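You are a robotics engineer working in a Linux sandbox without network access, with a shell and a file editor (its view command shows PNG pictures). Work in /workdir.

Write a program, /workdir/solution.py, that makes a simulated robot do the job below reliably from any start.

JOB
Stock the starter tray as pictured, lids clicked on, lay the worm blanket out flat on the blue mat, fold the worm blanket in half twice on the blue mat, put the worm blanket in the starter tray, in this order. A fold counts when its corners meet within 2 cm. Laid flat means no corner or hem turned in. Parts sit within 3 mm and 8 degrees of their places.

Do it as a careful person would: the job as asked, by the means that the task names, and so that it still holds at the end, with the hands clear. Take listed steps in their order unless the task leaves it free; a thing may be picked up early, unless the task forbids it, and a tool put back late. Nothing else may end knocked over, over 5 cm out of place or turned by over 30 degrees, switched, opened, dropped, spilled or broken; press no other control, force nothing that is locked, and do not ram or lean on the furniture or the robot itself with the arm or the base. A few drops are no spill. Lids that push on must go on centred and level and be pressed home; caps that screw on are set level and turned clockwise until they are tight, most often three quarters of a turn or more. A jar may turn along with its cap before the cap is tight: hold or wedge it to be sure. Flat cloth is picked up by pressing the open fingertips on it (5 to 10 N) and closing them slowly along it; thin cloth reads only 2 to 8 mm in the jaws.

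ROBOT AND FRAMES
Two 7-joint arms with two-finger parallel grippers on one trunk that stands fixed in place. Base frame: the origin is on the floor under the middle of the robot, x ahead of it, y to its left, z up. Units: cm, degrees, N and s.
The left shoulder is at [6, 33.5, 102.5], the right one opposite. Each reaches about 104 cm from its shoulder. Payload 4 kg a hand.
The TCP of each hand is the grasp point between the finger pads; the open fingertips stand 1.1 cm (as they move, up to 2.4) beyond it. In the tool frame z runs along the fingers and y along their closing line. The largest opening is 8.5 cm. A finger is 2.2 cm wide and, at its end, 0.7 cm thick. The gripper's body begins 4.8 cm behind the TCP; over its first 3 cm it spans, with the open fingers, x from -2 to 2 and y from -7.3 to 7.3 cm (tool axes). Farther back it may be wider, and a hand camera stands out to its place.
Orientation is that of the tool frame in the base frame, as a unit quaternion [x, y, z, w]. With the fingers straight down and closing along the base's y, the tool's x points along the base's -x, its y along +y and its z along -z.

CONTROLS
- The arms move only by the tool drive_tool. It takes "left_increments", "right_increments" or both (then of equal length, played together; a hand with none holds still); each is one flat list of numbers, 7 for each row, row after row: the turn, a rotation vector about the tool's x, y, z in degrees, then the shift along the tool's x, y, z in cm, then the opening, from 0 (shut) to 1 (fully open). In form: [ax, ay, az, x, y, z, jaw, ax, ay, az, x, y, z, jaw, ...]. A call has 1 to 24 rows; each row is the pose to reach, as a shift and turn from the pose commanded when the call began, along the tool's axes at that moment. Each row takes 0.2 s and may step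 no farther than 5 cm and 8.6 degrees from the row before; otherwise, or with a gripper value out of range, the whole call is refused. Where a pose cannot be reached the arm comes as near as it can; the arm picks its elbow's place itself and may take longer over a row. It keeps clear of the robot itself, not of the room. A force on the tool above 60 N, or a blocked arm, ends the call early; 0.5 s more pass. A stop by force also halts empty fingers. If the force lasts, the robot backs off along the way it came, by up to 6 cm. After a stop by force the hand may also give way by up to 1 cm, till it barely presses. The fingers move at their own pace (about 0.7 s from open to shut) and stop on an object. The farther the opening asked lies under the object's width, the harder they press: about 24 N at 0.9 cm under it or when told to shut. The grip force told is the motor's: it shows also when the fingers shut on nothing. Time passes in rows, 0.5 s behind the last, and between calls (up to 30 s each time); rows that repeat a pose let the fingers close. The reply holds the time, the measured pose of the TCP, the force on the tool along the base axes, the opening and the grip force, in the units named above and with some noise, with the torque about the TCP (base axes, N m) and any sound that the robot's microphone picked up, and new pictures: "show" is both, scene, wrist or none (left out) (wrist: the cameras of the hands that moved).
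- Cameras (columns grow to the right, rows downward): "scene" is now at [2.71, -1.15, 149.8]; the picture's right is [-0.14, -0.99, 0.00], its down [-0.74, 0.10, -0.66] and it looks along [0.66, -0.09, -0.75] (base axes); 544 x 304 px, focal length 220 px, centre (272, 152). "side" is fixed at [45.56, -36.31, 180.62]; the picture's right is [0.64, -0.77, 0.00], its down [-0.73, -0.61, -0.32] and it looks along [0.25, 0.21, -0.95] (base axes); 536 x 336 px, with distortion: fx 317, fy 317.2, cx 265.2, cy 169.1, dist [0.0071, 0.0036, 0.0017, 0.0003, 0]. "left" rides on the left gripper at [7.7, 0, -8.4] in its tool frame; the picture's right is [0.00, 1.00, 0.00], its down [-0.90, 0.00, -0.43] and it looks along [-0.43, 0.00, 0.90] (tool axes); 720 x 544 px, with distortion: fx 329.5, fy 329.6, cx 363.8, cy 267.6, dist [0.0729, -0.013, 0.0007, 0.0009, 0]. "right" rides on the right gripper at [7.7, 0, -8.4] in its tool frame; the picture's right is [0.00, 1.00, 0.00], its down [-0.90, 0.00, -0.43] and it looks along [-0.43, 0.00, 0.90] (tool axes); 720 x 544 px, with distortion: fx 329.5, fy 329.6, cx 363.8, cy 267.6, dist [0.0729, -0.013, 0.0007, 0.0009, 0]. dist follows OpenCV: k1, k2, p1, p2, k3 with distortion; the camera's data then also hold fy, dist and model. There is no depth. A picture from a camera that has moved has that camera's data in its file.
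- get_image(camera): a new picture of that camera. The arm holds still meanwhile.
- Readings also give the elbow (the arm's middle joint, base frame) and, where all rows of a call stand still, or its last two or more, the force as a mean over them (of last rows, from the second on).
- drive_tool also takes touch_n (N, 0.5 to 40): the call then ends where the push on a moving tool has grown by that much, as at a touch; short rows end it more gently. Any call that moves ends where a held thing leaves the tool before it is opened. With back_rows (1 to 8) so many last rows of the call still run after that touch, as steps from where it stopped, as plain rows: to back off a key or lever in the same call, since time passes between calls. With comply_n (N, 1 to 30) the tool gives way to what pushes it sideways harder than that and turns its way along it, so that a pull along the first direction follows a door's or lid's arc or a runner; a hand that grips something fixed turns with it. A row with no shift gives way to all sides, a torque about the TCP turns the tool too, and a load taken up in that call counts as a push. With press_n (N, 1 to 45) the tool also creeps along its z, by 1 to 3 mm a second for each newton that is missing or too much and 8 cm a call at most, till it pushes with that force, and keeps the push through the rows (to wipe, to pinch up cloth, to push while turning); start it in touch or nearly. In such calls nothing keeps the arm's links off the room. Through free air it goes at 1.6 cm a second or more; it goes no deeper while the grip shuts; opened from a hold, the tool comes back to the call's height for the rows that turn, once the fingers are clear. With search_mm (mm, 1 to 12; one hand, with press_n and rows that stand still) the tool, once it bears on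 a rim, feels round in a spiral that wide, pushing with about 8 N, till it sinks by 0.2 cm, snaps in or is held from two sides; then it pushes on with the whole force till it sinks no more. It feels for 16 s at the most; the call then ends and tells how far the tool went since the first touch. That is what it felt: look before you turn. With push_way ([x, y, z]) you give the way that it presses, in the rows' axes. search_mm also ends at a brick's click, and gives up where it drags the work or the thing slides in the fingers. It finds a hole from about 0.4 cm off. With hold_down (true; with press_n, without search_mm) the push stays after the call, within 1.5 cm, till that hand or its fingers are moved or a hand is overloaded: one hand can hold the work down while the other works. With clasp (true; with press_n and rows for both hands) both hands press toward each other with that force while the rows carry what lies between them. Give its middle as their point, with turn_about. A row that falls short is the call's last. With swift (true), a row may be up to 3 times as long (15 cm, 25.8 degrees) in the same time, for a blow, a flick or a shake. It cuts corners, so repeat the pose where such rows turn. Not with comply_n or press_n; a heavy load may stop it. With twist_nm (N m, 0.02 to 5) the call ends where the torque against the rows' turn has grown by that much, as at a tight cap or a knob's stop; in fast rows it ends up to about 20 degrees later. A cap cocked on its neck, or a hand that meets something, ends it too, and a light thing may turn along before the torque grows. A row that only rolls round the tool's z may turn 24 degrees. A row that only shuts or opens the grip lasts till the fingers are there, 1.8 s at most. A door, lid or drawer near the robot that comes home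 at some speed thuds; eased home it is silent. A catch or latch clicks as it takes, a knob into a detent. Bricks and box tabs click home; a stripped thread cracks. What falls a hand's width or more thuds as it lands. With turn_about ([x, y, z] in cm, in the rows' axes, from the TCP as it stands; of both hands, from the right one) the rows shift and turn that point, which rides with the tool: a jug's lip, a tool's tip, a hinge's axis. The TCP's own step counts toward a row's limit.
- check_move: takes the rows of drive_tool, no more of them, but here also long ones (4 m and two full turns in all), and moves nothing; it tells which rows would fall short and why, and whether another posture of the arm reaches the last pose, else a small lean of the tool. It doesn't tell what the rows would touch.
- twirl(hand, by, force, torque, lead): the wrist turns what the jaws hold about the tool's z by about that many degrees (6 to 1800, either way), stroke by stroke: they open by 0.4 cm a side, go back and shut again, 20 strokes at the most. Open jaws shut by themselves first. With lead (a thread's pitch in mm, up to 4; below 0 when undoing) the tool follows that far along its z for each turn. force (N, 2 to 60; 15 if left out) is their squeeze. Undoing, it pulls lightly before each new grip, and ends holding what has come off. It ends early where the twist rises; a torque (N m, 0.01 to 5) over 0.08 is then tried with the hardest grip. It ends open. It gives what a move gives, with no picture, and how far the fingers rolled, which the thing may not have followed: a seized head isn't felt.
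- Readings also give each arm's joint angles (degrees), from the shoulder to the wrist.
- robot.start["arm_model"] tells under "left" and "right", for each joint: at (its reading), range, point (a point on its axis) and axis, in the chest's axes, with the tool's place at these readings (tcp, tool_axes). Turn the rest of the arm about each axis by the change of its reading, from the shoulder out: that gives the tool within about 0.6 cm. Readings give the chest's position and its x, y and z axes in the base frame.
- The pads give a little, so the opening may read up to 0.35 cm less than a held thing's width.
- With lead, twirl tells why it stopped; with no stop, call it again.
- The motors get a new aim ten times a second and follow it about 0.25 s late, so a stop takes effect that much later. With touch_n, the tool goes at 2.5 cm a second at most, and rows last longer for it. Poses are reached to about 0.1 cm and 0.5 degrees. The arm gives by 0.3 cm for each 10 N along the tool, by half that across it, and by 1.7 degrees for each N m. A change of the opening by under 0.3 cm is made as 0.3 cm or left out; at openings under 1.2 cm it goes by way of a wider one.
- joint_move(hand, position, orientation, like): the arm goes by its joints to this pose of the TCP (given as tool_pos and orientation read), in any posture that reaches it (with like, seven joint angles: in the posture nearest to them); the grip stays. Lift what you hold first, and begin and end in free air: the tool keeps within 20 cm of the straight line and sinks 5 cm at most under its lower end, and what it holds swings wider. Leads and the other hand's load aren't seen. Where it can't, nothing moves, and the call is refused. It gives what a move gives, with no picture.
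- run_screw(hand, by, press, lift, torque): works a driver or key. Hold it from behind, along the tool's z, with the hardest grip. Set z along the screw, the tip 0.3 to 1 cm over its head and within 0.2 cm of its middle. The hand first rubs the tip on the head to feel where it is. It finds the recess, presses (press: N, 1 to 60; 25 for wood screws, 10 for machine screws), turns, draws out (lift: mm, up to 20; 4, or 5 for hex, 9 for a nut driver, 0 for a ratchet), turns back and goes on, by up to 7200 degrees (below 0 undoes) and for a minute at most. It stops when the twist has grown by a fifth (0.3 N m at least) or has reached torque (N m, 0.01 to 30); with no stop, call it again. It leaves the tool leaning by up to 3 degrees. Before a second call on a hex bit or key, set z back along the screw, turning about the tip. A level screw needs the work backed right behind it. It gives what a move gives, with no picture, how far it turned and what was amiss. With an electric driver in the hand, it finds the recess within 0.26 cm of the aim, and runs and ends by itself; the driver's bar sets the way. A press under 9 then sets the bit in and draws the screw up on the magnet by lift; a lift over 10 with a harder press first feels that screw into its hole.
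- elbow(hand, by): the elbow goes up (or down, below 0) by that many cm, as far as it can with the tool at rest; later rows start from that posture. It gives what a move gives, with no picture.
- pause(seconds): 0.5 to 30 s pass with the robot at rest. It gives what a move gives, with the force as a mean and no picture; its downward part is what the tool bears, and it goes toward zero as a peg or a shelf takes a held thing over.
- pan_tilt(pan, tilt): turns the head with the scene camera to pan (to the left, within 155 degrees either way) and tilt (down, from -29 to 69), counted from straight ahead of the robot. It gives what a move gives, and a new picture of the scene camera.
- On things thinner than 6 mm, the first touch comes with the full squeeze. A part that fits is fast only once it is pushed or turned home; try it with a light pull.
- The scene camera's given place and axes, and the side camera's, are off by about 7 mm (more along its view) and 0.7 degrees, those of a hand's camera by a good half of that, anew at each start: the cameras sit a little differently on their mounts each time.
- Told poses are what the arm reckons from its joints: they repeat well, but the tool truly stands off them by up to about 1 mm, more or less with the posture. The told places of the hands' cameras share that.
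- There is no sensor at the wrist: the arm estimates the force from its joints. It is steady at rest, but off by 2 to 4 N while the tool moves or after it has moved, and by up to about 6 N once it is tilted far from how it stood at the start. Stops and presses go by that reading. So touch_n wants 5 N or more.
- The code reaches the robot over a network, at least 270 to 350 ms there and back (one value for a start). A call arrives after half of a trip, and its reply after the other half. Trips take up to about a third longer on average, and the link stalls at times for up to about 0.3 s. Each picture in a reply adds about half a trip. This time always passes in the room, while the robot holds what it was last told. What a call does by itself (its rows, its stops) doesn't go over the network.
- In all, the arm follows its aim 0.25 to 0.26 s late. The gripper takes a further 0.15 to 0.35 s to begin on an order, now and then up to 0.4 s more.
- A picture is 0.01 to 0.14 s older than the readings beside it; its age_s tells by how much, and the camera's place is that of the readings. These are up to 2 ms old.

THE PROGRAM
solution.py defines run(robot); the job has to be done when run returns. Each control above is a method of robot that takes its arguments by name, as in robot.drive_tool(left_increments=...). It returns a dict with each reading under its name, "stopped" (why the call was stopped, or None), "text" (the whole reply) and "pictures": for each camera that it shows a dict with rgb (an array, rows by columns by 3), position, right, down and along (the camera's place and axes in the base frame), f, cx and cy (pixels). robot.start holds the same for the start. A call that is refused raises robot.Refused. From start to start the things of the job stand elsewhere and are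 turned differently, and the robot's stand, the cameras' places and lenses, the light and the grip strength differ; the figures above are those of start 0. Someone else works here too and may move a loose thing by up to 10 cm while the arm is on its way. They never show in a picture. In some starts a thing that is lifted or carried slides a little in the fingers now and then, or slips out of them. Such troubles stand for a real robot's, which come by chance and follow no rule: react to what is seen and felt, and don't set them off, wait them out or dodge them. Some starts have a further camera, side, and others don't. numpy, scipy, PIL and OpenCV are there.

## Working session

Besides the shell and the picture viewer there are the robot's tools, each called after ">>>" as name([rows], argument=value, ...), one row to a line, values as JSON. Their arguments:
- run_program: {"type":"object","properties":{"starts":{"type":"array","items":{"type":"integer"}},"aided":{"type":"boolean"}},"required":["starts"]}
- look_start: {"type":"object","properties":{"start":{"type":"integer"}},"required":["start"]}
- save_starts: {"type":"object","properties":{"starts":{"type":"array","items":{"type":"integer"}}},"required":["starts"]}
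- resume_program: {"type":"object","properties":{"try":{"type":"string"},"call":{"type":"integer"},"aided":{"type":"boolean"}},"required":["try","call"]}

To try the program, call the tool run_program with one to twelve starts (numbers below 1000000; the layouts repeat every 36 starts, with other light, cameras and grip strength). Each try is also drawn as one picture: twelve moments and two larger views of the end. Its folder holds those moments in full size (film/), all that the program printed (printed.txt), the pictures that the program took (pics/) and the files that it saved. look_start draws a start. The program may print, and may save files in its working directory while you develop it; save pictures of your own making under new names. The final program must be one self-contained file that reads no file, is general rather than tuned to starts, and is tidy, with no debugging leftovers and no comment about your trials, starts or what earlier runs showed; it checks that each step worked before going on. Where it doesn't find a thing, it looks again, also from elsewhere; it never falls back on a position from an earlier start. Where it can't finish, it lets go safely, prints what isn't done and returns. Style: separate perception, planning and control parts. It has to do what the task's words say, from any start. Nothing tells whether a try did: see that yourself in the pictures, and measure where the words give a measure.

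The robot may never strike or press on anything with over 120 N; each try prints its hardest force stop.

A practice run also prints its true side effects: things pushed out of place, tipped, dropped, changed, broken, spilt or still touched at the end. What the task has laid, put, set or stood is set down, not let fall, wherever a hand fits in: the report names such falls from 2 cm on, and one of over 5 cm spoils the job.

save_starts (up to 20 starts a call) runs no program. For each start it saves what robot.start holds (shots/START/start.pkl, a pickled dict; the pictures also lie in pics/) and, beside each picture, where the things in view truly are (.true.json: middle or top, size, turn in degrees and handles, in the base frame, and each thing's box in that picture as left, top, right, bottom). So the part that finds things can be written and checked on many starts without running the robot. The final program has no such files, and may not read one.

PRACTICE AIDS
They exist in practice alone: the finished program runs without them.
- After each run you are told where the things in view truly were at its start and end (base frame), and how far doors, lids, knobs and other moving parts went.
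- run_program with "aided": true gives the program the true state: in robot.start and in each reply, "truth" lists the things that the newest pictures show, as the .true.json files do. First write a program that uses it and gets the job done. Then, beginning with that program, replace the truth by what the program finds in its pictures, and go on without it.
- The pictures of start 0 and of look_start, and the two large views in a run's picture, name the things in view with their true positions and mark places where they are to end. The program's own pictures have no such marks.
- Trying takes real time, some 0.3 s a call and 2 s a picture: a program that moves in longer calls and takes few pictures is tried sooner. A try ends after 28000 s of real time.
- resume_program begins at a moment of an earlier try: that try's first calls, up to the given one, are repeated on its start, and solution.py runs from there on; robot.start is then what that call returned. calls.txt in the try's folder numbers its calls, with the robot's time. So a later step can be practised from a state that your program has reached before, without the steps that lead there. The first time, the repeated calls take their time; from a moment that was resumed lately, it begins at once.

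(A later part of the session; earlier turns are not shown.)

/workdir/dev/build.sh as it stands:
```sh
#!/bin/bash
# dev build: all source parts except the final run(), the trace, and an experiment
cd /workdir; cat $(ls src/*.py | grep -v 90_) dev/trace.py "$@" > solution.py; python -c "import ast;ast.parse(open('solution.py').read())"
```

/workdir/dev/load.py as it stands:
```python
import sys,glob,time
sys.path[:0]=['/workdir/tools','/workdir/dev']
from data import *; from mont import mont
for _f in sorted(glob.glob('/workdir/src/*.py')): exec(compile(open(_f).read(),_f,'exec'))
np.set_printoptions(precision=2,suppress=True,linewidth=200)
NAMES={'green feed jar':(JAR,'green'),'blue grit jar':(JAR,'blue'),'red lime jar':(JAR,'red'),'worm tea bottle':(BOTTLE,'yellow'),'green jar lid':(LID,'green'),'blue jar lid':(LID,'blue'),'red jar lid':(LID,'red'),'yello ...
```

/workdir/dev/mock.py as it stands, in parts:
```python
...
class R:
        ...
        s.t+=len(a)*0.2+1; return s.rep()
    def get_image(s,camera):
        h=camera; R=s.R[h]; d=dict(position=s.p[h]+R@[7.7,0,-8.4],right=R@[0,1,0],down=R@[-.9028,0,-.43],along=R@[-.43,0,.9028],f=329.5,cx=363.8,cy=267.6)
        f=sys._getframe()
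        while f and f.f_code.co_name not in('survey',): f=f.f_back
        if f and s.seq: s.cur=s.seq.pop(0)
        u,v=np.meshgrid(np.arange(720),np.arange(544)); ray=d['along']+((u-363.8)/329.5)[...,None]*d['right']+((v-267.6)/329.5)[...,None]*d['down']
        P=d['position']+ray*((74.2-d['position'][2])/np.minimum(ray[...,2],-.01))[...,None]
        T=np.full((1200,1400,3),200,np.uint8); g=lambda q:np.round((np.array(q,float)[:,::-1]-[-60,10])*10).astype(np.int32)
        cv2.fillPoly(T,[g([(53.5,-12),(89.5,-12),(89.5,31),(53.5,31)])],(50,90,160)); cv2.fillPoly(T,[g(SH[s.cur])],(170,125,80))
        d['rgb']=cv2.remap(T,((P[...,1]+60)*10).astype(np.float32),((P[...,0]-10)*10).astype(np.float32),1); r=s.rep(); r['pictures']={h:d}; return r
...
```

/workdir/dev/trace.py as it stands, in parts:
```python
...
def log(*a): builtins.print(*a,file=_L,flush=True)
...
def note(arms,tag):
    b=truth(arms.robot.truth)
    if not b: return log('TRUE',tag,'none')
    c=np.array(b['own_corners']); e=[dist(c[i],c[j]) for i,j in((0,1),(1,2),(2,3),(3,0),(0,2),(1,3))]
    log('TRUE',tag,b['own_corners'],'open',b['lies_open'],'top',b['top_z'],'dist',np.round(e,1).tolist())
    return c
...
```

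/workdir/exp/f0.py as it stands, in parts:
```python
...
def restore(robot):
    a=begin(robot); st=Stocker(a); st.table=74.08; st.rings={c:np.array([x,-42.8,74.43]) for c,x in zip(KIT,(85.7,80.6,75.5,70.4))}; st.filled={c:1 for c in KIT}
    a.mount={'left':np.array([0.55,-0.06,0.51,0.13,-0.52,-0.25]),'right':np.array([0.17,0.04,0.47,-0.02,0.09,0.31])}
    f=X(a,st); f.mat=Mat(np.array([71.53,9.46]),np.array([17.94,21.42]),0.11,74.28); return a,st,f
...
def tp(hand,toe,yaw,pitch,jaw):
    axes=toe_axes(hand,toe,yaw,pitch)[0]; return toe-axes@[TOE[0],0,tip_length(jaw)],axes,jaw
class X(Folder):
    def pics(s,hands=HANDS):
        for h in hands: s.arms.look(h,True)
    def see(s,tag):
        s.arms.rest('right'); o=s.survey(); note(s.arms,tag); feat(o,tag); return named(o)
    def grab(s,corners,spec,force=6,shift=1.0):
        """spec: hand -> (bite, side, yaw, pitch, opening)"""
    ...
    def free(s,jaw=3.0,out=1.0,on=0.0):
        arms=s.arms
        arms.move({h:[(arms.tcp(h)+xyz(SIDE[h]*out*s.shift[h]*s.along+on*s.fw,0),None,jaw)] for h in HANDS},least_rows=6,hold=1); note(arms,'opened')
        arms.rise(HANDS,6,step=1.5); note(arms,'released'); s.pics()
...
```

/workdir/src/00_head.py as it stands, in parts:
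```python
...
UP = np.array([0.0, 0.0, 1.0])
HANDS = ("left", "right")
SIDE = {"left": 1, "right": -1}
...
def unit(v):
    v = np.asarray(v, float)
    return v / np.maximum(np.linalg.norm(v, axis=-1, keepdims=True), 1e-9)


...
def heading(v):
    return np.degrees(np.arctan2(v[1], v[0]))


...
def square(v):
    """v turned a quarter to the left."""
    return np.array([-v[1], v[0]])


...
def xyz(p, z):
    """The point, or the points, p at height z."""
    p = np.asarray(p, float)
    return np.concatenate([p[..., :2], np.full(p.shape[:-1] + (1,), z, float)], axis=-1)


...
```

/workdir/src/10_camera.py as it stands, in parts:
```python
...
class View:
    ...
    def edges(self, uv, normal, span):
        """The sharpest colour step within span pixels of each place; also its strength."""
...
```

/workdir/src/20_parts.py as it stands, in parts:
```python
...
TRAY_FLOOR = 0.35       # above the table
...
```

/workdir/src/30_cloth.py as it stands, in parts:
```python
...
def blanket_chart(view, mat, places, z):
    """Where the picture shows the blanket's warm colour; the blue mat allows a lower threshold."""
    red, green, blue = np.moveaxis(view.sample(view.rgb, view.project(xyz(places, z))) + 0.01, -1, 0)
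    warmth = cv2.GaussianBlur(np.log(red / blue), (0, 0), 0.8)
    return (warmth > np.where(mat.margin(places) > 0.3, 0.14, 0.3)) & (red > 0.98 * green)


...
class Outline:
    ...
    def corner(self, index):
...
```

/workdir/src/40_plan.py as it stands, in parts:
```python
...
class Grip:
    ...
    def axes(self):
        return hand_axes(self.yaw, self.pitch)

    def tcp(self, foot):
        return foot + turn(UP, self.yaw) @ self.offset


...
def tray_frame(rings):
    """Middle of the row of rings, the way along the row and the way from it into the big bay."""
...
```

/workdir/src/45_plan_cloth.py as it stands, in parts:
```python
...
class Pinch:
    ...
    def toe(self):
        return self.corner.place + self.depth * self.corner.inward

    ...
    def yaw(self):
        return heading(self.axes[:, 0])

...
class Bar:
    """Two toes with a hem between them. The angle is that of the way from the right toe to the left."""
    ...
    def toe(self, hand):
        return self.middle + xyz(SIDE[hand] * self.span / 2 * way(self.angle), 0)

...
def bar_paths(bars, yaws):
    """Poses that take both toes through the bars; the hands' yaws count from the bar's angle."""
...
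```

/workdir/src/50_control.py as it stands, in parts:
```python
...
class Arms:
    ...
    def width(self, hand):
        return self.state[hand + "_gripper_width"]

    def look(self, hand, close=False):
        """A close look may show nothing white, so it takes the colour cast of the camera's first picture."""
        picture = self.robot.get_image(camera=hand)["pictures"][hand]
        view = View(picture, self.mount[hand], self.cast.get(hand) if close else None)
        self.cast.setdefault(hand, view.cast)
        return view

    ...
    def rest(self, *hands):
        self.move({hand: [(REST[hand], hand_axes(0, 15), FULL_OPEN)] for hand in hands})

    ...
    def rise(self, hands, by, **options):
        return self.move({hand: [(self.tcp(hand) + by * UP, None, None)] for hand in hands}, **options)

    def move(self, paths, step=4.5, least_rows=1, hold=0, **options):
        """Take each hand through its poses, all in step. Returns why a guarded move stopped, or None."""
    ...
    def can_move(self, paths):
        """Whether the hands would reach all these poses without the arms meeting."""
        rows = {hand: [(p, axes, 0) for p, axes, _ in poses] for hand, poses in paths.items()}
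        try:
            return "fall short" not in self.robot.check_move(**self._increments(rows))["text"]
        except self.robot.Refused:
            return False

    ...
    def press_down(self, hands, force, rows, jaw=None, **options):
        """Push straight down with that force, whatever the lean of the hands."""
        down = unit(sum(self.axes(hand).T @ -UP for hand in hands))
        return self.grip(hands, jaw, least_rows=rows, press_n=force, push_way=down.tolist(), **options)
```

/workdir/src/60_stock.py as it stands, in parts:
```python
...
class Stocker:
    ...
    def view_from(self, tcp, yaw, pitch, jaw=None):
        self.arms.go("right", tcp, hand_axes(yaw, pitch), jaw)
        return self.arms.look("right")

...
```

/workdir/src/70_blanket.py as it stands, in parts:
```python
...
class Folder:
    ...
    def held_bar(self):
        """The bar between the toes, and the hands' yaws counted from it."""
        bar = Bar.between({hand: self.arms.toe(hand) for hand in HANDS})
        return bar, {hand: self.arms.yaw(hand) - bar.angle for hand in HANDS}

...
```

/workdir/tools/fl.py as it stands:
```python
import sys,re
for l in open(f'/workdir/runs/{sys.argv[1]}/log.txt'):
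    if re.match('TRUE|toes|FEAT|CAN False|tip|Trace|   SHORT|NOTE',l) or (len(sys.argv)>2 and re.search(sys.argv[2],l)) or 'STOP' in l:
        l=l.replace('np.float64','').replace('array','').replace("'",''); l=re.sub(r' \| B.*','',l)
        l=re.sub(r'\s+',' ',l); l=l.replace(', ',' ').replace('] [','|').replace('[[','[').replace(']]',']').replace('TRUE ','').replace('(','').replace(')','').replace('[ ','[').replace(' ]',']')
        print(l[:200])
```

```bash
cd /workdir; python tools/fl.py 017_start0; python tools/sp.py 017_start0 4,5,6,7,8,9,10,13,14,15,16,17,18,19,22,23,24,25,26,28 4 0.68 110,610,0,420
```

```text
start [54.3 27.7 74.7|55.4 -8.3 74.3|80.7 -9.8 74.7|79.5 27.4 74.7] open 0.92 top 76.0 dist [36.0 25.3 37.2 25.2 45.9 43.1] 
FEAT start cover 0.98 {-1 1: [54.5 27.2] -1 -1: [54.8 -8.7] 1 -1: [80.7 -9.7] 1 1: [79.6 27.1]} flaw [4.3 1.4 1.8 2.2] 
tip left [80.65 -9.68|80.48 -9.5] 
tip right [54.79 -8.66|54.54 -8.77] 
pinched [54.4 27.8 74.6|56.1 -8.3 75.1|78.9 -9.7 76.5|80.2 26.5 74.3] open 0.86 top 76.5 dist [36.1 22.9 36.3 25.8 44.8 42.3] 
toes {left: [77.58 -7.97 74.49] -49 right: [55.71 -8.79 74.77] 45} 
over [54.7 27.9 75.1|55.6 23.8 75.6|78.3 23.4 77.4|80.2 26.5 74.3] open 0.41 top 77.4 dist [4.2 22.8 4.8 25.6 24.1 24.8] 
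toes {left: [77.3  25.  75.17] -55 right: [55.25 23.47 75.1] 45} low {left: [79.6  27.13] right: [54.5  27.24]} 
opened [54.6 27.9 75.0|55.2 24.1 74.8|79.9 23.2 76.1|80.2 26.5 74.3] open 0.42 top 77.3 dist [3.9 24.8 3.8 25.6 25.8 25.1] 
released [54.7 27.9 75.0|55.3 24.1 74.9|79.1 24.7 78.1|80.2 26.5 74.3] open 0.42 top 78.1 dist [3.8 24.0 4.3 25.5 24.8 25.0] 
fold1 [54.7 27.9 75.0|55.3 24.1 74.9|79.1 24.7 78.1|80.2 26.5 74.3] open 0.42 top 78.1 dist [3.8 24.0 4.3 25.5 24.8 25.0] 
FEAT fold1 cover 0.44 {-1 1: [54.6 27.6] -1 -1: [54.9 12.0] 1 -1: [81.1 10.2] 1 1: [80.0 26.2]} flaw [2.2 1.1 1.4 2.7] 
tip left [79.96 26.15|80.21 26.16] 
tip right [81.09 10.16|81. 10.] 
pinched [54.7 27.9 75.1|57.1 25.3 79.4|79.5 24.2 76.8|80.4 26.4 74.3] open 0.41 top 80.0 dist [5.6 22.6 3.4 25.8 25.1 23.9] 
toes {left: [78.56 23.13 74.68] 45 right: [80.18 12.2  74.44] 35} 
over [54.8 27.8 75.3|54.8 24.0 74.4|57.7 25.7 78.3|66.8 17.9 74.3] open 0.18 top 78.3 dist [3.9 5.1 12.6 15.6 4.7 13.5] 
toes {left: [56.88 25.26 75.9] 25 right: [56.81 14.1  75.87] 35} low {left: [54.59 27.64] right: [54.86 11.98]} 
opened [54.7 27.9 75.1|54.7 23.9 74.4|54.9 26.0 79.2|67.1 17.9 74.3] open 0.19 top 79.2 dist [4.1 5.2 15.4 15.9 4.5 13.8] 
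released [54.7 27.9 75.1|54.7 23.9 74.4|52.8 26.5 77.6|67.1 17.9 74.3] open 0.19 top 78.5 dist [4.1 4.5 17.0 15.9 3.4 13.8] 
fold2 [54.7 27.9 75.1|54.7 23.9 74.4|52.8 26.5 77.6|67.1 17.9 74.3] open 0.19 top 78.5 dist [4.1 4.5 17.0 15.9 3.4 13.8] 
FEAT fold2 cover 0.20 {-1 1: [52.1 27.8] -1 -1: [53.9 12.0] 1 -1: [63.7 9.7] 1 1: [67.3 25.5]} flaw [5.1 1.5 3.6 2.3] 
tip left [52.09 27.84|51.79 28.34] 
tip right [53.89 11.95|53.73 11.4] 
pinched [54.1 25.4 75.5|55.0 22.7 74.5|53.2 26.2 77.0|66.9 17.9 74.3] open 0.17 top 80.0 dist [3.0 4.7 16.2 14.9 1.9 12.8] 
toes {left: [53.04 26.42 74.53] -45 right: [54.74 13.59 74.53] 45} 
hanging [86.2 -19.4 94.1|84.9 -24.0 93.3|84.8 -18.0 94.3|91.7 -30.0 86.8] open 0.12 top 98.7 dist [4.8 6.1 15.7 14.0 2.0 11.2] 
in tray [74.2 -19.9 76.9|76.1 -23.2 74.6|73.1 -18.6 77.8|85.3 -31.0 74.6] open 0.18 top 81.2 dist [4.4 6.4 17.7 15.9 1.9 12.1] 
opened [75.0 -18.2 76.5|76.1 -23.2 74.6|74.1 -16.8 75.1|85.5 -31.0 74.5] open 0.19 top 79.6 dist [5.5 6.7 18.2 16.7 2.2 12.2] 
released [75.2 -17.4 74.7|76.5 -23.3 74.6|74.1 -16.2 74.5|85.5 -31.1 74.6] open 0.2 top 78.8 dist [6.0 7.5 18.8 17.1 1.6 11.9] 
END [75.2 -17.4 74.7|76.5 -23.3 74.6|74.1 -16.2 74.5|85.5 -31.1 74.6] open 0.2 top 78.8 dist [6.0 7.5 18.8 17.1 1.6 11.9] 
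```

View /workdir/v/a.png

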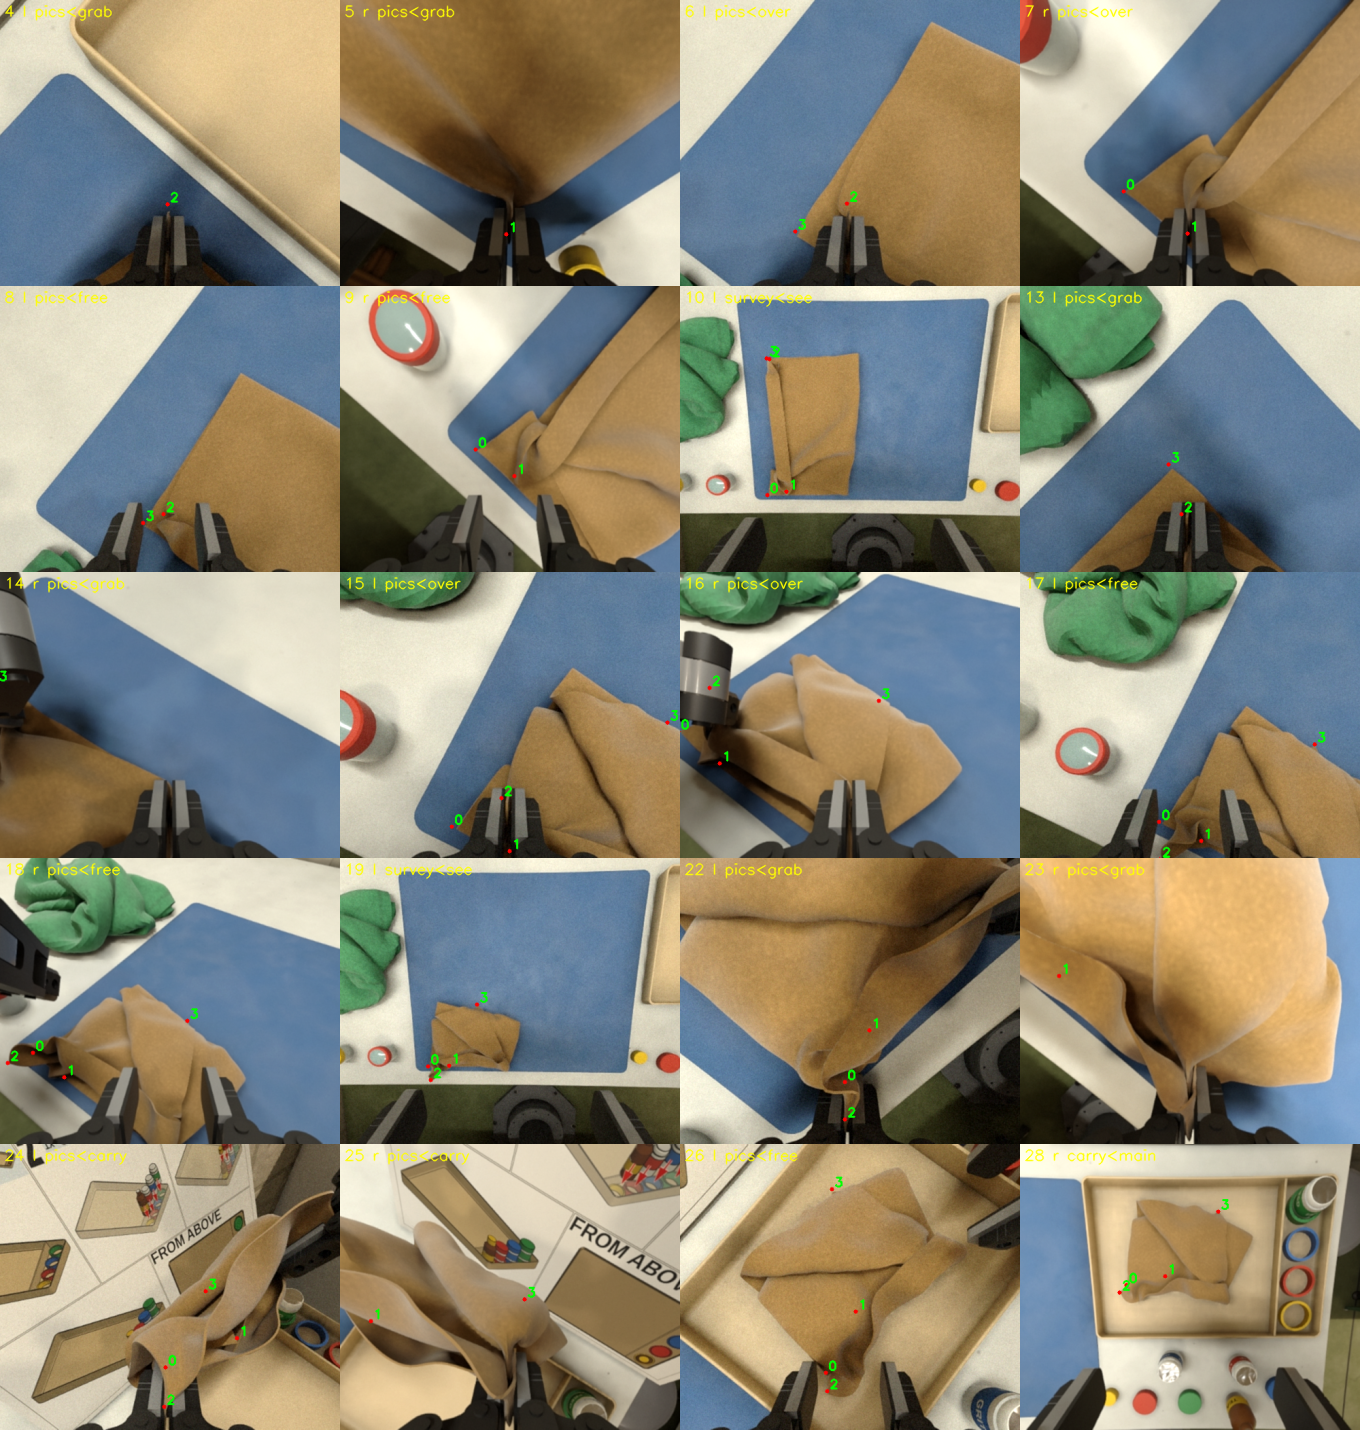

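```bash
cd /workdir
cat > exp/f2.py <<'E'
class Y(X):
    def nip(s,toes,spec,force=6):
        """spec: hand -> (yaw, pitch, opening)"""
        arms,z=s.arms,s.mat.z; along=unit(toes['left']-toes['right'])
        def pose(h,up): return tp(h,xyz(toes[h],z+up),*spec[h])
        P={h:[pose(h,14),pose(h,3)] for h in HANDS}; log('CAN',arms.can_move(P)); arms.move(P)
        arms.move({h:[pose(h,0.6)] for h in HANDS},step=1.2); arms.press_down(HANDS,force,4)
        down=unit(sum(arms.axes(h).T@-UP for h in HANDS))
        arms.move({h:[(arms.tcp(h)+xyz(SIDE[h]*0.15*along,0),None,0)] for h in HANDS},least_rows=8,hold=1,press_n=force,push_way=down.tolist())
        arms.rise(HANDS,0.9,hold=3); note(arms,'pinched'); log('toes',toes,{h:(arms.toe(h),round(arms.yaw(h)),arms.width(h)) for h in HANDS}); s.pics()
    def drape(s,end,back,drop,z,angle=None,height=0.9,via=None):
        """end: middle of the bar at last; back: the way the cloth trails"""
        arms=s.arms; held,yaws=s.held_bar(); angle=held.angle if angle is None else angle
        bar=lambda d,up:Bar(xyz(end+d*back,z+up),angle,held.span+0.2)
        top=replace(held,middle=xyz(held.middle,s.mat.z+drop+2.5),span=held.span+0.2)
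        lifting=[held,top]+(via or [])+[bar(drop+5,drop+2.5)]
        laying=[lifting[-1],bar(drop+3,drop+0.3),bar(drop-3,drop-2.5),bar(3,2.2),bar(0,height)]
        log('CAN',arms.can_move(bar_paths(lifting+laying[1:],yaws)))
        arms.move(bar_paths(lifting,yaws),step=2.5,hold=5); note(arms,'hanging'); log('toes',{h:(arms.toe(h),round(arms.yaw(h)),arms.width(h)) for h in HANDS}); s.pics()
        arms.move(bar_paths(laying,yaws),step=1.8); note(arms,'laid')
        arms.move({h:[(arms.tcp(h)-xyz(1.2*back,0),None,3.6)] for h in HANDS},least_rows=5,hold=1); note(arms,'opened')
        arms.rise(HANDS,10,step=2.5); note(arms,'released'); s.pics()
def main(robot):
    a,st,f=restore(robot); f.__class__=Y; a.rise(HANDS,10); a.rest('right'); a.look('right')
    C=f.see('start'); P={k:c.place for k,c in C.items()}
    far,near=(P[1,1]+P[1,-1])/2,(P[-1,1]+P[-1,-1])/2; d=unit(far-near); y=heading(d)
    f.nip({'left':far-2.2*d,'right':near+1.2*d},{'left':(y,28,4.0),'right':(y,12,4.0)})
    f.drape(np.array([68.0,-2.0]),np.array([0,1.0]),16.3,f.mat.z,angle=0)
    C=f.see('fold1'); P={k:c.place for k,c in C.items()}
    l,r=(P[1,1]+P[-1,1])/2,(P[1,-1]+P[-1,-1])/2; d=unit(l-r); y=heading(d)
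    f.nip({'left':l-1.4*d,'right':r+1.4*d},{'left':(y-180,25,4.4),'right':(y,25,4.4)},force=8)
    f.drape(np.array([60.0,5.0]),np.array([1.0,0]),11,f.mat.z,angle=90,height=1.2)
    C=f.see('fold2')
    f.grab({'left':C[-1,1],'right':C[-1,-1]},{'left':(1.3,1.3,-45,15,5.0),'right':(1.3,1.3,45,15,5.0)},force=8,shift=0.5)
    middle,along,inward=tray_frame(st.rings)
    f.drape(middle+17.0*inward-4.5*along,along,11,st.table+TRAY_FLOOR,angle=90,height=1.2,via=[Bar(np.array([76,-18,91.]),90,f.held_bar()[0].span)])
    a.rise(HANDS,4); a.rest('left'); st.view_from((70,-27,100),0,15,8.5); note(a,'END')
E
dev/build.sh exp/f0.py exp/f2.py && python dev/mock.py flat,f1,f2 && grep -vE "^[0-9]+ (t|PIC|CHECK)|TRUE" /tmp/mock/log.txt | cut -c1-250; grep -E "^[0-9]+ t.* drape" /tmp/mock/log.txt | cut -c1-150
```

```text
FEAT start cover 0.95 {(1, 1): [80.6, 26.9], (-1, 1): [55.0, 26.8], (-1, -1): [55.3, -8.6], (1, -1): [80.6, -8.5]} flaw [0.3, 0.3, 0.3, 0.3]
CAN True
toes {'left': array([78.42,  9.2 ]), 'right': array([56.35,  9.07])} {'left': (array([78.67,  9.2 , 75.6 ]), 0, 0.3), 'right': (array([56.24,  9.08, 75.58]), 0, 0.3)}
CAN True
toes {'left': (array([79.31, 19.3 , 93.08]), 0, 0.3), 'right': (array([56.68, 19.3 , 93.09]), 0, 0.3)}
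   FAR left 71.8 [79.29 -3.2  87.82]
FEAT fold1 cover 0.48 {(1, 1): [80.6, 26.9], (-1, 1): [55.0, 26.7], (-1, -1): [55.2, 9.0], (1, -1): [80.6, 9.0]} flaw [0.3, 0.3, 0.3, 0.2]
CAN True
toes {'left': array([67.83, 25.41]), 'right': array([67.9, 10.4])} {'left': (array([67.83, 25.44, 75.53]), -90, 0.3), 'right': (array([67.9 , 10.37, 75.54]), 90, 0.3)}
CAN True
toes {'left': (array([76.  , 12.64, 87.78]), -80, 0.3), 'right': (array([76.  , -2.64, 87.78]), 79, 0.3)}
FEAT fold2 cover 0.24 {(1, 1): [67.9, 26.8], (-1, 1): [55.1, 26.8], (-1, -1): [55.2, 8.9], (1, -1): [67.9, 8.9]} flaw [0.3, 0.3, 0.3, 0.3]
CAN True
tip left [55.08 26.83] [54.81 26.65]
tip right [55.19  8.94] [55.14  9.03]
toes {'left': (array([56.19, 24.52, 75.23]), -45), 'right': (array([56.49, 11.19, 75.22]), 45)}
CAN True
toes {'left': (array([ 89.55, -19.03,  87.93]), -38, 0.3), 'right': (array([ 89.55, -32.58,  87.92]), 32, 0.3)}
16 t30/1 drape:1477<main<run  l[79.52 19.3  95.71] F[0 0 0] w0.3 g0 r[56.85 19.3  95.72] F[0 0 0] w0.3 g0   
19 t35/2 drape:1478<main<run  l[79.29 -2.   77.82] F[0 0 0] w0.3 g0 r[56.91 -2.   77.81] F[0 0 0] w0.3 g0   
20 t37/2 drape:1479<main<run  l[79.29 -3.2  77.82] F[0 0 0] w3.6 g0 r[56.91 -3.2  77.81] F[0 0 0] w3.6 g0   
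21 t39/2 drape:1480<main<run  l[79.29 -3.2  87.82] F[0 0 0] w3.6 g0 r[56.91 -3.2  87.81] F[0 0 0] w3.6 g0   
36 t61/3 drape:1477<main<run  l[75.99 12.7  90.42] F[0 0 0] w0.3 g0 r[75.94 -2.97 90.4 ] F[0 0 0] w0.3 g0   
39 t64/4 drape:1478<main<run  l[60.   12.43 78.11] F[0 0 0] w0.3 g0 r[60.   -2.43 78.11] F[0 0 0] w0.3 g0   
40 t66/4 drape:1479<main<run  l[58.8  12.43 78.11] F[0 0 0] w3.6 g0 r[58.8  -2.43 78.11] F[0 0 0] w3.6 g0   
41 t68/4 drape:1480<main<run  l[58.8  12.43 88.11] F[0 0 0] w3.6 g0 r[58.8  -2.43 88.11] F[0 0 0] w3.6 g0   
58 t91/6 drape:1477<main<run  l[70.21 -0.7  92.66] F[0 0 0] w0.3 g0 r[ 70.3  -13.79  92.67] F[0 0 0] w0.3 g0   
59 t96/6 drape:1477<main<run  l[ 88.29 -18.04  90.03] F[0 0 0] w0.3 g0 r[ 89.15 -32.83  90.52] F[0 0 0] w0.3 g0   
62 t100/6 drape:1478<main<run  l[ 73.37 -18.86  78.26] F[0 0 0] w0.3 g0 r[ 73.7  -32.42  78.27] F[0 0 0] w0.3 g0   
63 t102/6 drape:1479<main<run  l[ 72.17 -18.86  78.26] F[0 0 0] w3.6 g0 r[ 72.5  -32.42  78.27] F[0 0 0] w3.6 g0   
64 t104/6 drape:1480<main<run  l[ 72.17 -18.86  88.26] F[0 0 0] w3.6 g0 r[ 72.5  -32.42  88.27] F[0 0 0] w3.6 g0   
```

```bash
cd /workdir && python - <<'E'
s=open('exp/f2.py').read()
s=s.replace("height=0.9,via=None):","height=0.9,via=None,run=5,clear=2.5):")
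s=s.replace("lifting=[held,top]+(via or [])+[bar(drop+5,drop+2.5)]","lifting=[held,top]+(via or [])+[bar(drop+run,drop+clear)]")
s=s.replace("laying=[lifting[-1],bar(drop+3,drop+0.3),bar(drop-3,drop-2.5),","laying=[lifting[-1],bar(drop+run,drop+0.9),bar(drop+run-6,drop-2.2),")
s=s.replace("middle+17.0*inward-4.5*along,along,11,st.table+TRAY_FLOOR,angle=90,height=1.2,via=[Bar(np.array([76,-18,91.])","middle+17.0*inward-5.5*along,along,11.5,st.table+TRAY_FLOOR,angle=90,height=1.2,run=2.5,clear=5,via=[Bar(np.array([72,-6,91.])")
open('exp/f2.py','w').write(s)
E
dev/build.sh exp/f0.py exp/f2.py && python dev/mock.py flat,f1,f2 && grep -E "^[0-9]+ t.* drape|Error" /tmp/mock/log.txt | tail -5| cut -c1-150
```

```text
58 t91/5 drape:1477<main<run  l[72.15  0.51 93.63] F[0 0 0] w0.3 g0 r[ 72.16 -12.52  93.63] F[0 0 0] w0.3 g0   
59 t95/5 drape:1477<main<run  l[ 85.53 -18.11  93.18] F[0 0 0] w0.3 g0 r[ 86.28 -32.77  93.55] F[0 0 0] w0.3 g0   
62 t99/6 drape:1478<main<run  l[ 72.41 -18.89  78.26] F[0 0 0] w0.3 g0 r[ 72.7  -32.42  78.26] F[0 0 0] w0.3 g0   
63 t101/6 drape:1479<main<run  l[ 71.21 -18.89  78.26] F[0 0 0] w3.6 g0 r[ 71.5  -32.42  78.26] F[0 0 0] w3.6 g0   
64 t103/6 drape:1480<main<run  l[ 71.21 -18.89  88.26] F[0 0 0] w3.6 g0 r[ 71.5  -32.42  88.26] F[0 0 0] w3.6 g0   
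```

>>> resume_program(try="runs/014_start0", call=251, aided=true)

```text
start 0: the program ran to its end; ended at 659 s after 70 calls; force stops 0; side effects: none; picture: runs/018_start0/film.png
truly, at the start (base frame, cm): green feed jar middle [62.9, -15.8, 76.7], turned -85.0 degrees; blue grit jar middle [63.0, -23.9, 76.7], turned -110.0 degrees; red lime jar middle [62.4, -34.8, 76.7], turned -53.0 degrees; worm tea bottle middle [55.7, -34.5, 78.2], turned 18.0 degrees; green jar lid middle [56.0, -26.8, 74.7], turned -94.0 degrees; blue jar lid middle [58.3, -41.3, 74.7], turned -87.0 degrees; red jar lid middle [56.0, -19.4, 74.7], turned -64.0 degrees; yellow bottle cap middle [57.1, -13.7, 74.8], turned -80.0 degrees; worm blanket middle [67.0, 6.8, 76.3], its own corners [[65.1, 10.3, 74.3], [60.9, -3.6, 75.1], [66.4, 13.2, 79.0], [67.2, 19.8, 74.3]], 23% lying open; blue mat top [71.5, 9.5, 74.2], turned -90.0 degrees; starter tray top [78.0, -26.3, 74.4], turned -90.0 degrees; red bug viewer middle [57.5, 36.0, 76.0], turned -90.0 degrees; yellow bug viewer middle [57.5, 44.5, 76.0], turned -90.0 degrees; green t-shirt middle [76.2, 41.9, 76.6], its own corners (two of the hem, then the upper outer ends) [[78.0, 41.1, 74.1], [74.6, 47.0, 74.1], [72.4, 50.6, 74.5], [82.8, 34.6, 74.1]], the middle of its top edge [76.2, 53.4, 74.1], 23% lying open; starter tray middle [78.0, -29.5, 75.5], turned -90.0 degrees
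truly, at the end (base frame, cm): green feed jar middle [85.8, -42.8, 77.1], turned -70.0 degrees; blue grit jar middle [63.0, -23.9, 76.7], turned -110.0 degrees; red lime jar middle [62.4, -34.8, 76.7], turned -53.0 degrees; worm tea bottle middle [55.7, -34.5, 78.2], turned 18.0 degrees; green jar lid middle [56.0, -26.8, 74.7], turned -94.0 degrees; blue jar lid middle [58.3, -41.3, 74.7], turned -87.0 degrees; red jar lid middle [56.0, -19.4, 74.7], turned -64.0 degrees; yellow bottle cap middle [57.1, -13.7, 74.8], turned -80.0 degrees; worm blanket middle [79.5, -28.8, 75.5], its own corners [[83.7, -16.5, 74.7], [91.0, -29.7, 76.4], [91.1, -30.6, 77.8], [82.8, -19.6, 74.8]], 31% lying open; blue mat top [71.5, 9.5, 74.2], turned -90.0 degrees; starter tray top [78.1, -26.3, 74.4], turned -90.0 degrees; starter tray middle [78.1, -29.5, 75.5], turned -90.0 degrees; red bug viewer middle [57.5, 36.0, 76.0], turned -90.0 degrees; yellow bug viewer middle [57.5, 44.5, 76.0], turned -90.0 degrees; starter kit leaflet middle [103.4, -29.5, 87.3], turned -90.0 degrees; green t-shirt middle [76.2, 41.9, 76.6], its own corners (two of the hem, then the upper outer ends) [[78.0, 41.1, 74.1], [74.6, 47.0, 74.1], [72.4, 50.6, 74.5], [82.8, 34.6, 74.1]], the middle of its top edge [76.2, 53.4, 74.1], 23% lying open
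```

```bash
cd /workdir; python tools/fl.py 018_start0; python tools/sp.py 018_start0 2,3,4,5,6,7,8,9,10,11,13,14,15,18,19,20,21,22,23,24 4 0.68 110,610,0,420
```

```text
start [54.3 27.7 74.7|55.4 -8.3 74.3|80.7 -9.8 74.7|79.5 27.4 74.7] open 0.92 top 76.0 dist [36.0 25.3 37.2 25.2 45.9 43.1] 
FEAT start cover 0.98 {-1 1: [54.4 27.1] -1 -1: [54.7 -8.5] 1 -1: [80.6 -9.7] 1 1: [79.5 27.1]} flaw [5.0 1.4 1.4 2.4] 
pinched [52.9 25.1 74.9|54.4 -6.4 74.6|80.7 -8.5 74.6|80.1 26.2 74.3] open 0.87 top 76.3 dist [31.5 26.4 34.7 27.2 43.6 41.5] 
toes {left: [77.82 8.77] right: [55.77 9.27]} {left: [78.14 8.76 74.83] -1 0.21 right: [55.6  9.26 74.88] -1 0.27} 
hanging [53.7 18.5 78.0|55.2 18.3 77.8|81.1 17.7 75.5|80.5 18.9 75.8] open 0.09 top 94.5 dist [1.5 26.0 1.4 26.9 27.5 25.4] 
toes {left: [79.36 19.28 93.1] 0 0.21 right: [56.67 19.31 93.09] 0 0.23} 
laid [53.9 13.7 75.1|54.8 13.6 74.3|82.3 15.0 74.3|81.3 15.5 74.5] open 0.47 top 76.6 dist [1.2 27.5 1.1 27.5 28.4 26.6] 
opened [54.0 13.7 75.2|54.9 13.6 74.4|82.3 14.9 74.3|81.3 15.5 74.5] open 0.49 top 76.5 dist [1.2 27.4 1.2 27.4 28.3 26.5] 
released [54.0 13.7 75.2|54.9 13.6 74.4|82.3 14.9 74.3|81.3 15.5 74.5] open 0.49 top 76.4 dist [1.2 27.4 1.2 27.4 28.3 26.5] 
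fold1 [54.0 13.7 75.2|54.9 13.6 74.4|82.3 14.9 74.3|81.3 15.5 74.5] open 0.49 top 76.4 dist [1.2 27.4 1.2 27.4 28.3 26.5] 
FEAT fold1 cover 0.52 {1 1: [81.9 14.7] -1 1: [53.9 13.4] -1 -1: [56.4 -3.0] 1 -1: [83.1 -3.2]} flaw [3.3 0.5 6.3 1.2] 
 SHORT right 0.8 [1.3 75.0 -48.2 46.5 24.5 62.4 70.0] 
pinched [57.5 15.0 74.8|55.1 12.9 75.0|82.3 14.2 74.3|78.5 15.5 74.3] open 0.46 top 77.0 dist [3.2 27.2 4.0 21.0 24.8 23.6] 
toes {left: [68.02 12.7] right: [69.56 -1.7]} {left: [68.09 12.78 74.78] -84 0.23 right: [69.51 -1.78 74.59] 96 0.27} 
hanging [74.4 15.0 76.8|66.8 5.5 74.9|76.1 7.6 74.3|76.6 13.0 77.0] open 0.15 top 90.0 dist [12.3 9.6 6.1 3.0 8.0 12.5] 
toes {left: [75.89 12.29 87.75] -82 0.23 right: [76.08 -2.31 87.69] 77 0.27} 
laid [70.1 15.0 75.0|66.6 5.5 74.3|76.3 7.1 74.3|70.4 14.1 75.8] open 0.27 top 77.9 dist [10.1 9.8 9.3 1.2 10.1 9.5] 
opened [69.9 15.0 75.0|66.6 5.5 74.3|76.3 6.9 74.3|70.2 14.1 75.8] open 0.31 top 77.1 dist [10.1 9.8 9.6 1.2 10.3 9.4] 
released [69.9 15.0 75.0|66.6 5.5 74.3|76.3 6.9 74.3|70.2 14.1 75.8] open 0.31 top 77.1 dist [10.1 9.8 9.6 1.2 10.3 9.4] 
fold2 [69.9 15.0 75.0|66.6 5.5 74.3|76.3 6.9 74.3|70.2 14.1 75.8] open 0.31 top 77.1 dist [10.1 9.8 9.6 1.2 10.3 9.4] 
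FEAT fold2 cover 0.33 {1 1: [69.7 14.7] -1 1: [56.7 14.1] -1 -1: [57.3 -3.9] 1 -1: [70.6 -7.3]} flaw [2.7 1.9 2.1 2.8] 
tip left [56.75 14.1 |56.43 14.59] 
tip right [57.29 -3.94|57.22 -4.14] 
pinched [68.4 15.3 74.5|66.6 5.5 74.3|76.6 6.4 74.3|68.2 14.5 75.0] open 0.27 top 77.6 dist [10.0 10.0 11.7 1.0 12.1 9.2] 
toes {left: [57.76 12.48 74.55] -45 right: [58.52 -1.9  74.37] 45} 
hanging [86.9 -18.8 79.5|92.3 -31.3 76.0|94.6 -30.8 76.2|88.6 -18.9 83.6] open 0.11 top 93.6 dist [14.1 2.4 15.2 4.4 14.6 15.0] 
toes {left: [86.45 -18.61 90.95] -40 0.84 right: [86.52 -33.03 90.93] 36 0.4} 
laid [83.7 -16.4 74.7|91.1 -29.5 76.2|91.4 -30.5 77.6|82.8 -19.6 74.7] open 0.29 top 78.5 dist [15.1 1.7 14.2 3.3 16.3 13.0] 
opened [83.7 -16.5 74.7|91.0 -29.7 76.5|91.1 -30.6 77.8|82.8 -19.6 74.8] open 0.31 top 78.1 dist [15.2 1.6 14.1 3.2 16.2 13.1] 
released [83.7 -16.5 74.7|91.0 -29.7 76.4|91.1 -30.6 77.8|82.8 -19.6 74.8] open 0.31 top 78.1 dist [15.2 1.7 14.1 3.2 16.2 13.1] 
END [83.7 -16.5 74.7|91.0 -29.7 76.4|91.1 -30.6 77.8|82.8 -19.6 74.8] open 0.31 top 78.1 dist [15.2 1.7 14.1 3.2 16.2 13.1] 
```

View /workdir/v/a.png

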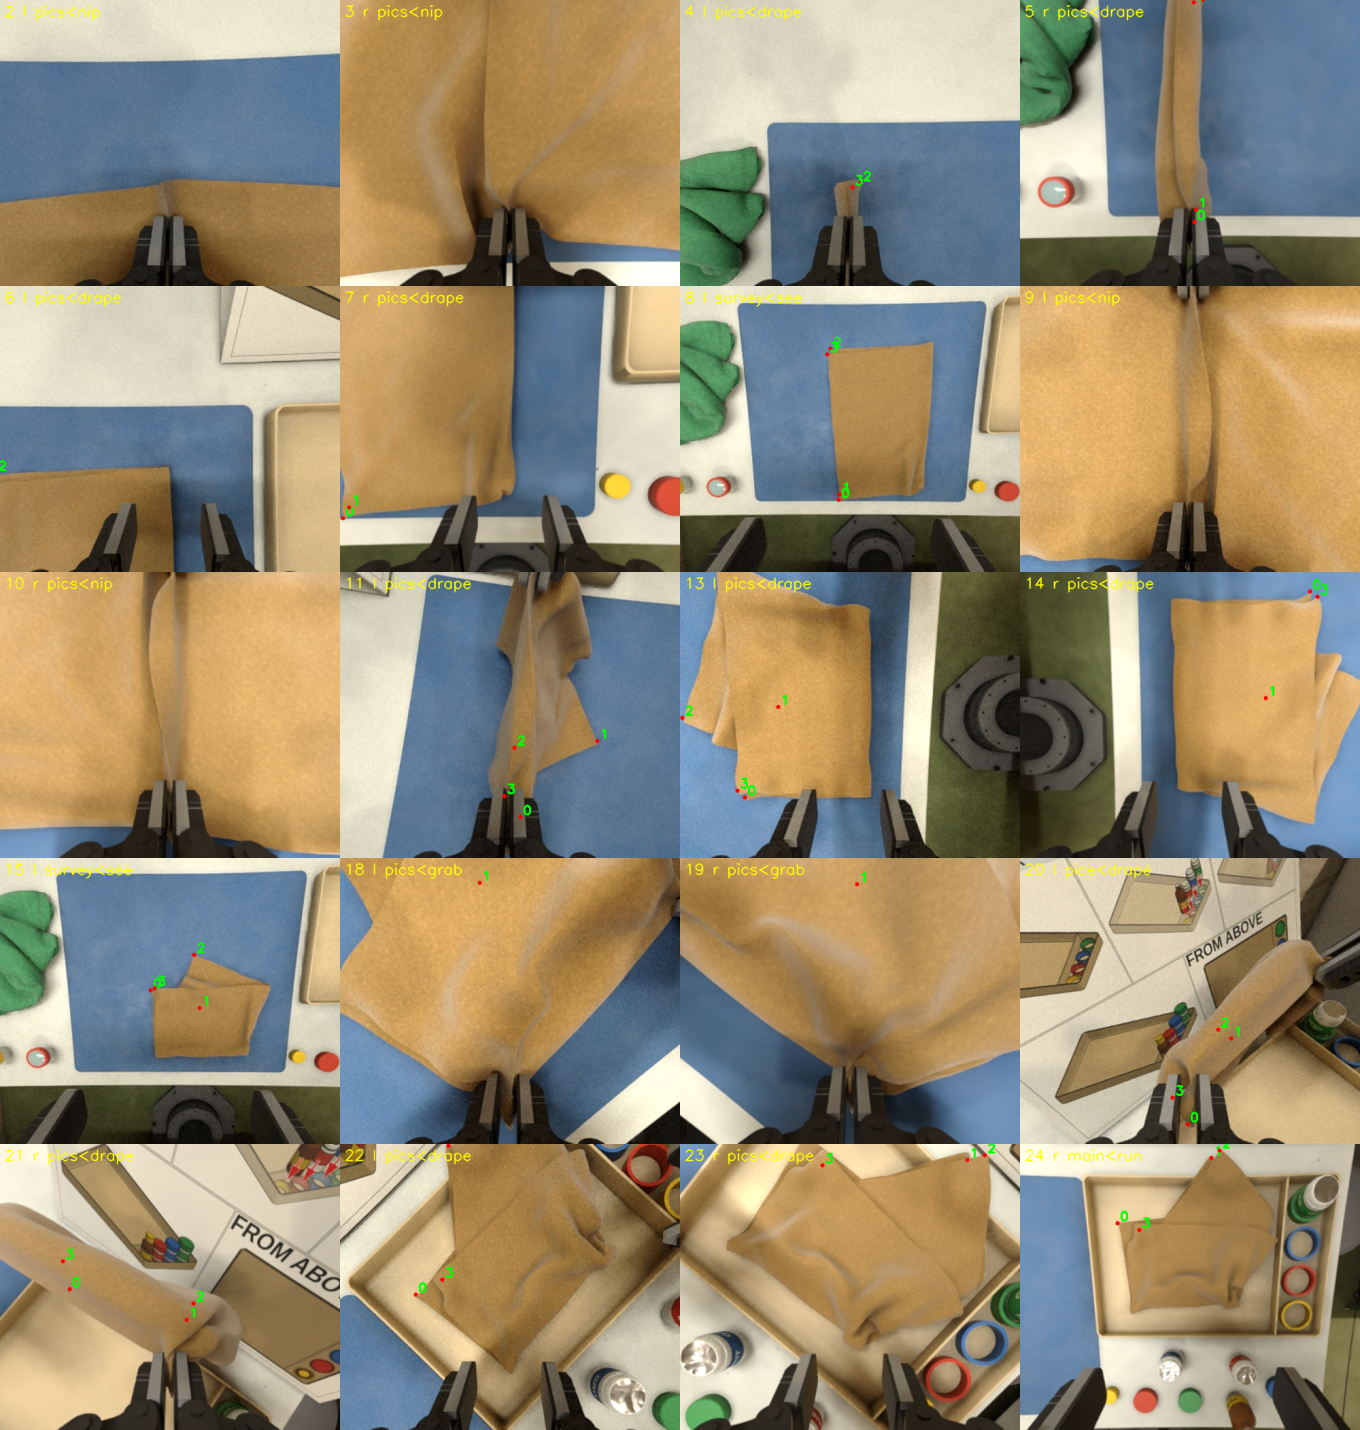

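```bash
cd /workdir
python - <<'E'
s=open('/workdir/exp/f2.py').read()
s=s[:s.index('def main')]
s=s.replace("def nip(s,toes,spec,force=6):","def nip(s,toes,spec,force=6,edge=None):")
s=s.replace("        arms.move({h:[pose(h,0.6)] for h in HANDS},step=1.2)","""        if edge is not None:
            v=arms.look('left',True); ts=np.arange(-2.5,2.5,0.02); es=[]
            for o in (-1.2,-0.6,0,0.6,1.2):
                pl=(toes['left']+o*square(along))+ts[:,None,None]*along+np.arange(-.1,.11,.05)[None,:,None]*square(along)
                m=blanket_chart(v,s.mat,pl,z+0.1)[:,2]; es.append(ts[np.argmin(m)])
            log('NOTE edge',es); toes['left']=toes['left']+(np.median(es)-edge)*along
        arms.move({h:[pose(h,0.6)] for h in HANDS},step=1.2)""")
s+='''    def first(s,offset=0):
        C=s.see('start'); P={k:c.place for k,c in C.items()}
        far,near=(P[1,1]+P[1,-1])/2+[0,offset],(P[-1,1]+P[-1,-1])/2+[0,offset]; d=unit(far-near); y=heading(d)
        s.nip({'left':far-2.0*d,'right':near+1.0*d},{'left':(y,28,4.0),'right':(y,5,4.0)})
        s.drape(np.array([68.5,-2.0]),np.array([0,1.0]),16.3,s.mat.z,angle=0)
        return s.see('fold1')
    def pack(s,C,sign):
        a,st=s.arms,s.stocker
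        s.grab({'left':C[-1,1],'right':C[-1,-1]},{'left':(0.5,0.5,-45,0,6.2),'right':(0.5,0.5,45,0,6.2)},force=6,shift=0.5)
        middle,along,inward=tray_frame(st.rings)
        s.drape(middle+17.0*inward-7*along,along,12.5,st.table+TRAY_FLOOR,angle=90,height=1.2,run=1.5,clear=4.5,via=[Bar(np.array([70,-6,91.]),90,s.held_bar()[0].span)])
        a.rise(HANDS,4); a.rest('left'); st.view_from((70,-27,100),0,15,8.5); note(a,'END')
'''
open('/workdir/exp/f2b.py','w').write(s)
open('/workdir/exp/f3.py','w').write('''def main(robot):
    a,st,f=restore(robot); f.__class__=Y; a.rise(HANDS,10); a.rest('right'); a.look('right')
    C=f.first(0.55); P={k:c.place for k,c in C.items()}
    l,r=(P[1,1]+P[-1,1])/2,(P[1,-1]+P[-1,-1])/2; d=unit(l-r); y=heading(d)
    f.nip({'left':l,'right':r+0.8*d},{'left':(y-180,30,4.4),'right':(y,25,4.4)},force=7,edge=0.2)
    f.drape(np.array([69.0,7.0]),np.array([-1.0,0]),11,f.mat.z,angle=90,height=1.2)
    f.pack(f.see('fold2'),1)
''')
open('/workdir/exp/f4.py','w').write('''def main(robot):
    a,st,f=restore(robot); f.__class__=Y; a.rise(HANDS,10); a.rest('right'); a.look('right')
    C=f.first(0.15)
    f.grab({'left':C[-1,1],'right':C[-1,-1]},{'left':(0.3,0.3,-45,0,5.4),'right':(0.3,0.3,45,0,5.4)},force=6,shift=0.6)
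    held,yaws=f.held_bar(); x0=57.0; drop=24.4; z=f.mat.z
    bar=lambda d,up:Bar(np.array([x0+d,6.0,z+up]),90,held.span+0.4)
    P=[held,bar(7,14),bar(4,drop+2.5),bar(-5,drop+2.5)]; a.move(bar_paths(P,yaws),step=2.5,hold=5); note(a,'hanging'); f.pics()
    P=[P[-1],bar(-4.5,drop+0.9),bar(1.5,drop-2.2),bar(13.8,9.9)]; a.move(bar_paths(P,yaws),step=1.8); note(a,'turn'); f.pics(); robot.get_image(camera='scene')
    P=[P[-1],bar(10,8.5),bar(4.5,3.5)]; a.move(bar_paths(P,yaws),step=1.8); note(a,'short'); f.pics()
    P=[P[-1],bar(0.4,1.3)]; a.move(bar_paths(P,yaws),step=1.2); note(a,'over'); log('toes',{h:a.toe(h) for h in HANDS})
    f.along=np.array([0,1.0]); f.fw=np.array([-1.0,0]); f.free(4.5,0.7)
    f.pack(f.see('fold2'),1)
''')
E
dev/build.sh exp/f0.py exp/f2b.py exp/f4.py && sed -i "s/def get_image(s,camera):/def get_image(s,camera):\n        if camera=='scene': return s.rep()/" dev/mock.py && python dev/mock.py flat,f1,f2 && grep -E "Error|FAR|NOTE" /tmp/mock/log.txt; dev/build.sh exp/f0.py exp/f2b.py exp/f3.py &&  python dev/mock.py flat,f1,f2 && grep -E "Error|FAR|NOTE" /tmp/mock/log.txt
```

```text
   FAR left 71.7 [79.97 -3.19 87.82]
   FAR left 71.7 [79.97 -3.19 87.82]
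NOTE edge [np.float64(0.28000000000000247), np.float64(0.28000000000000247), np.float64(0.28000000000000247), np.float64(0.28000000000000247), np.float64(0.28000000000000247)]
```

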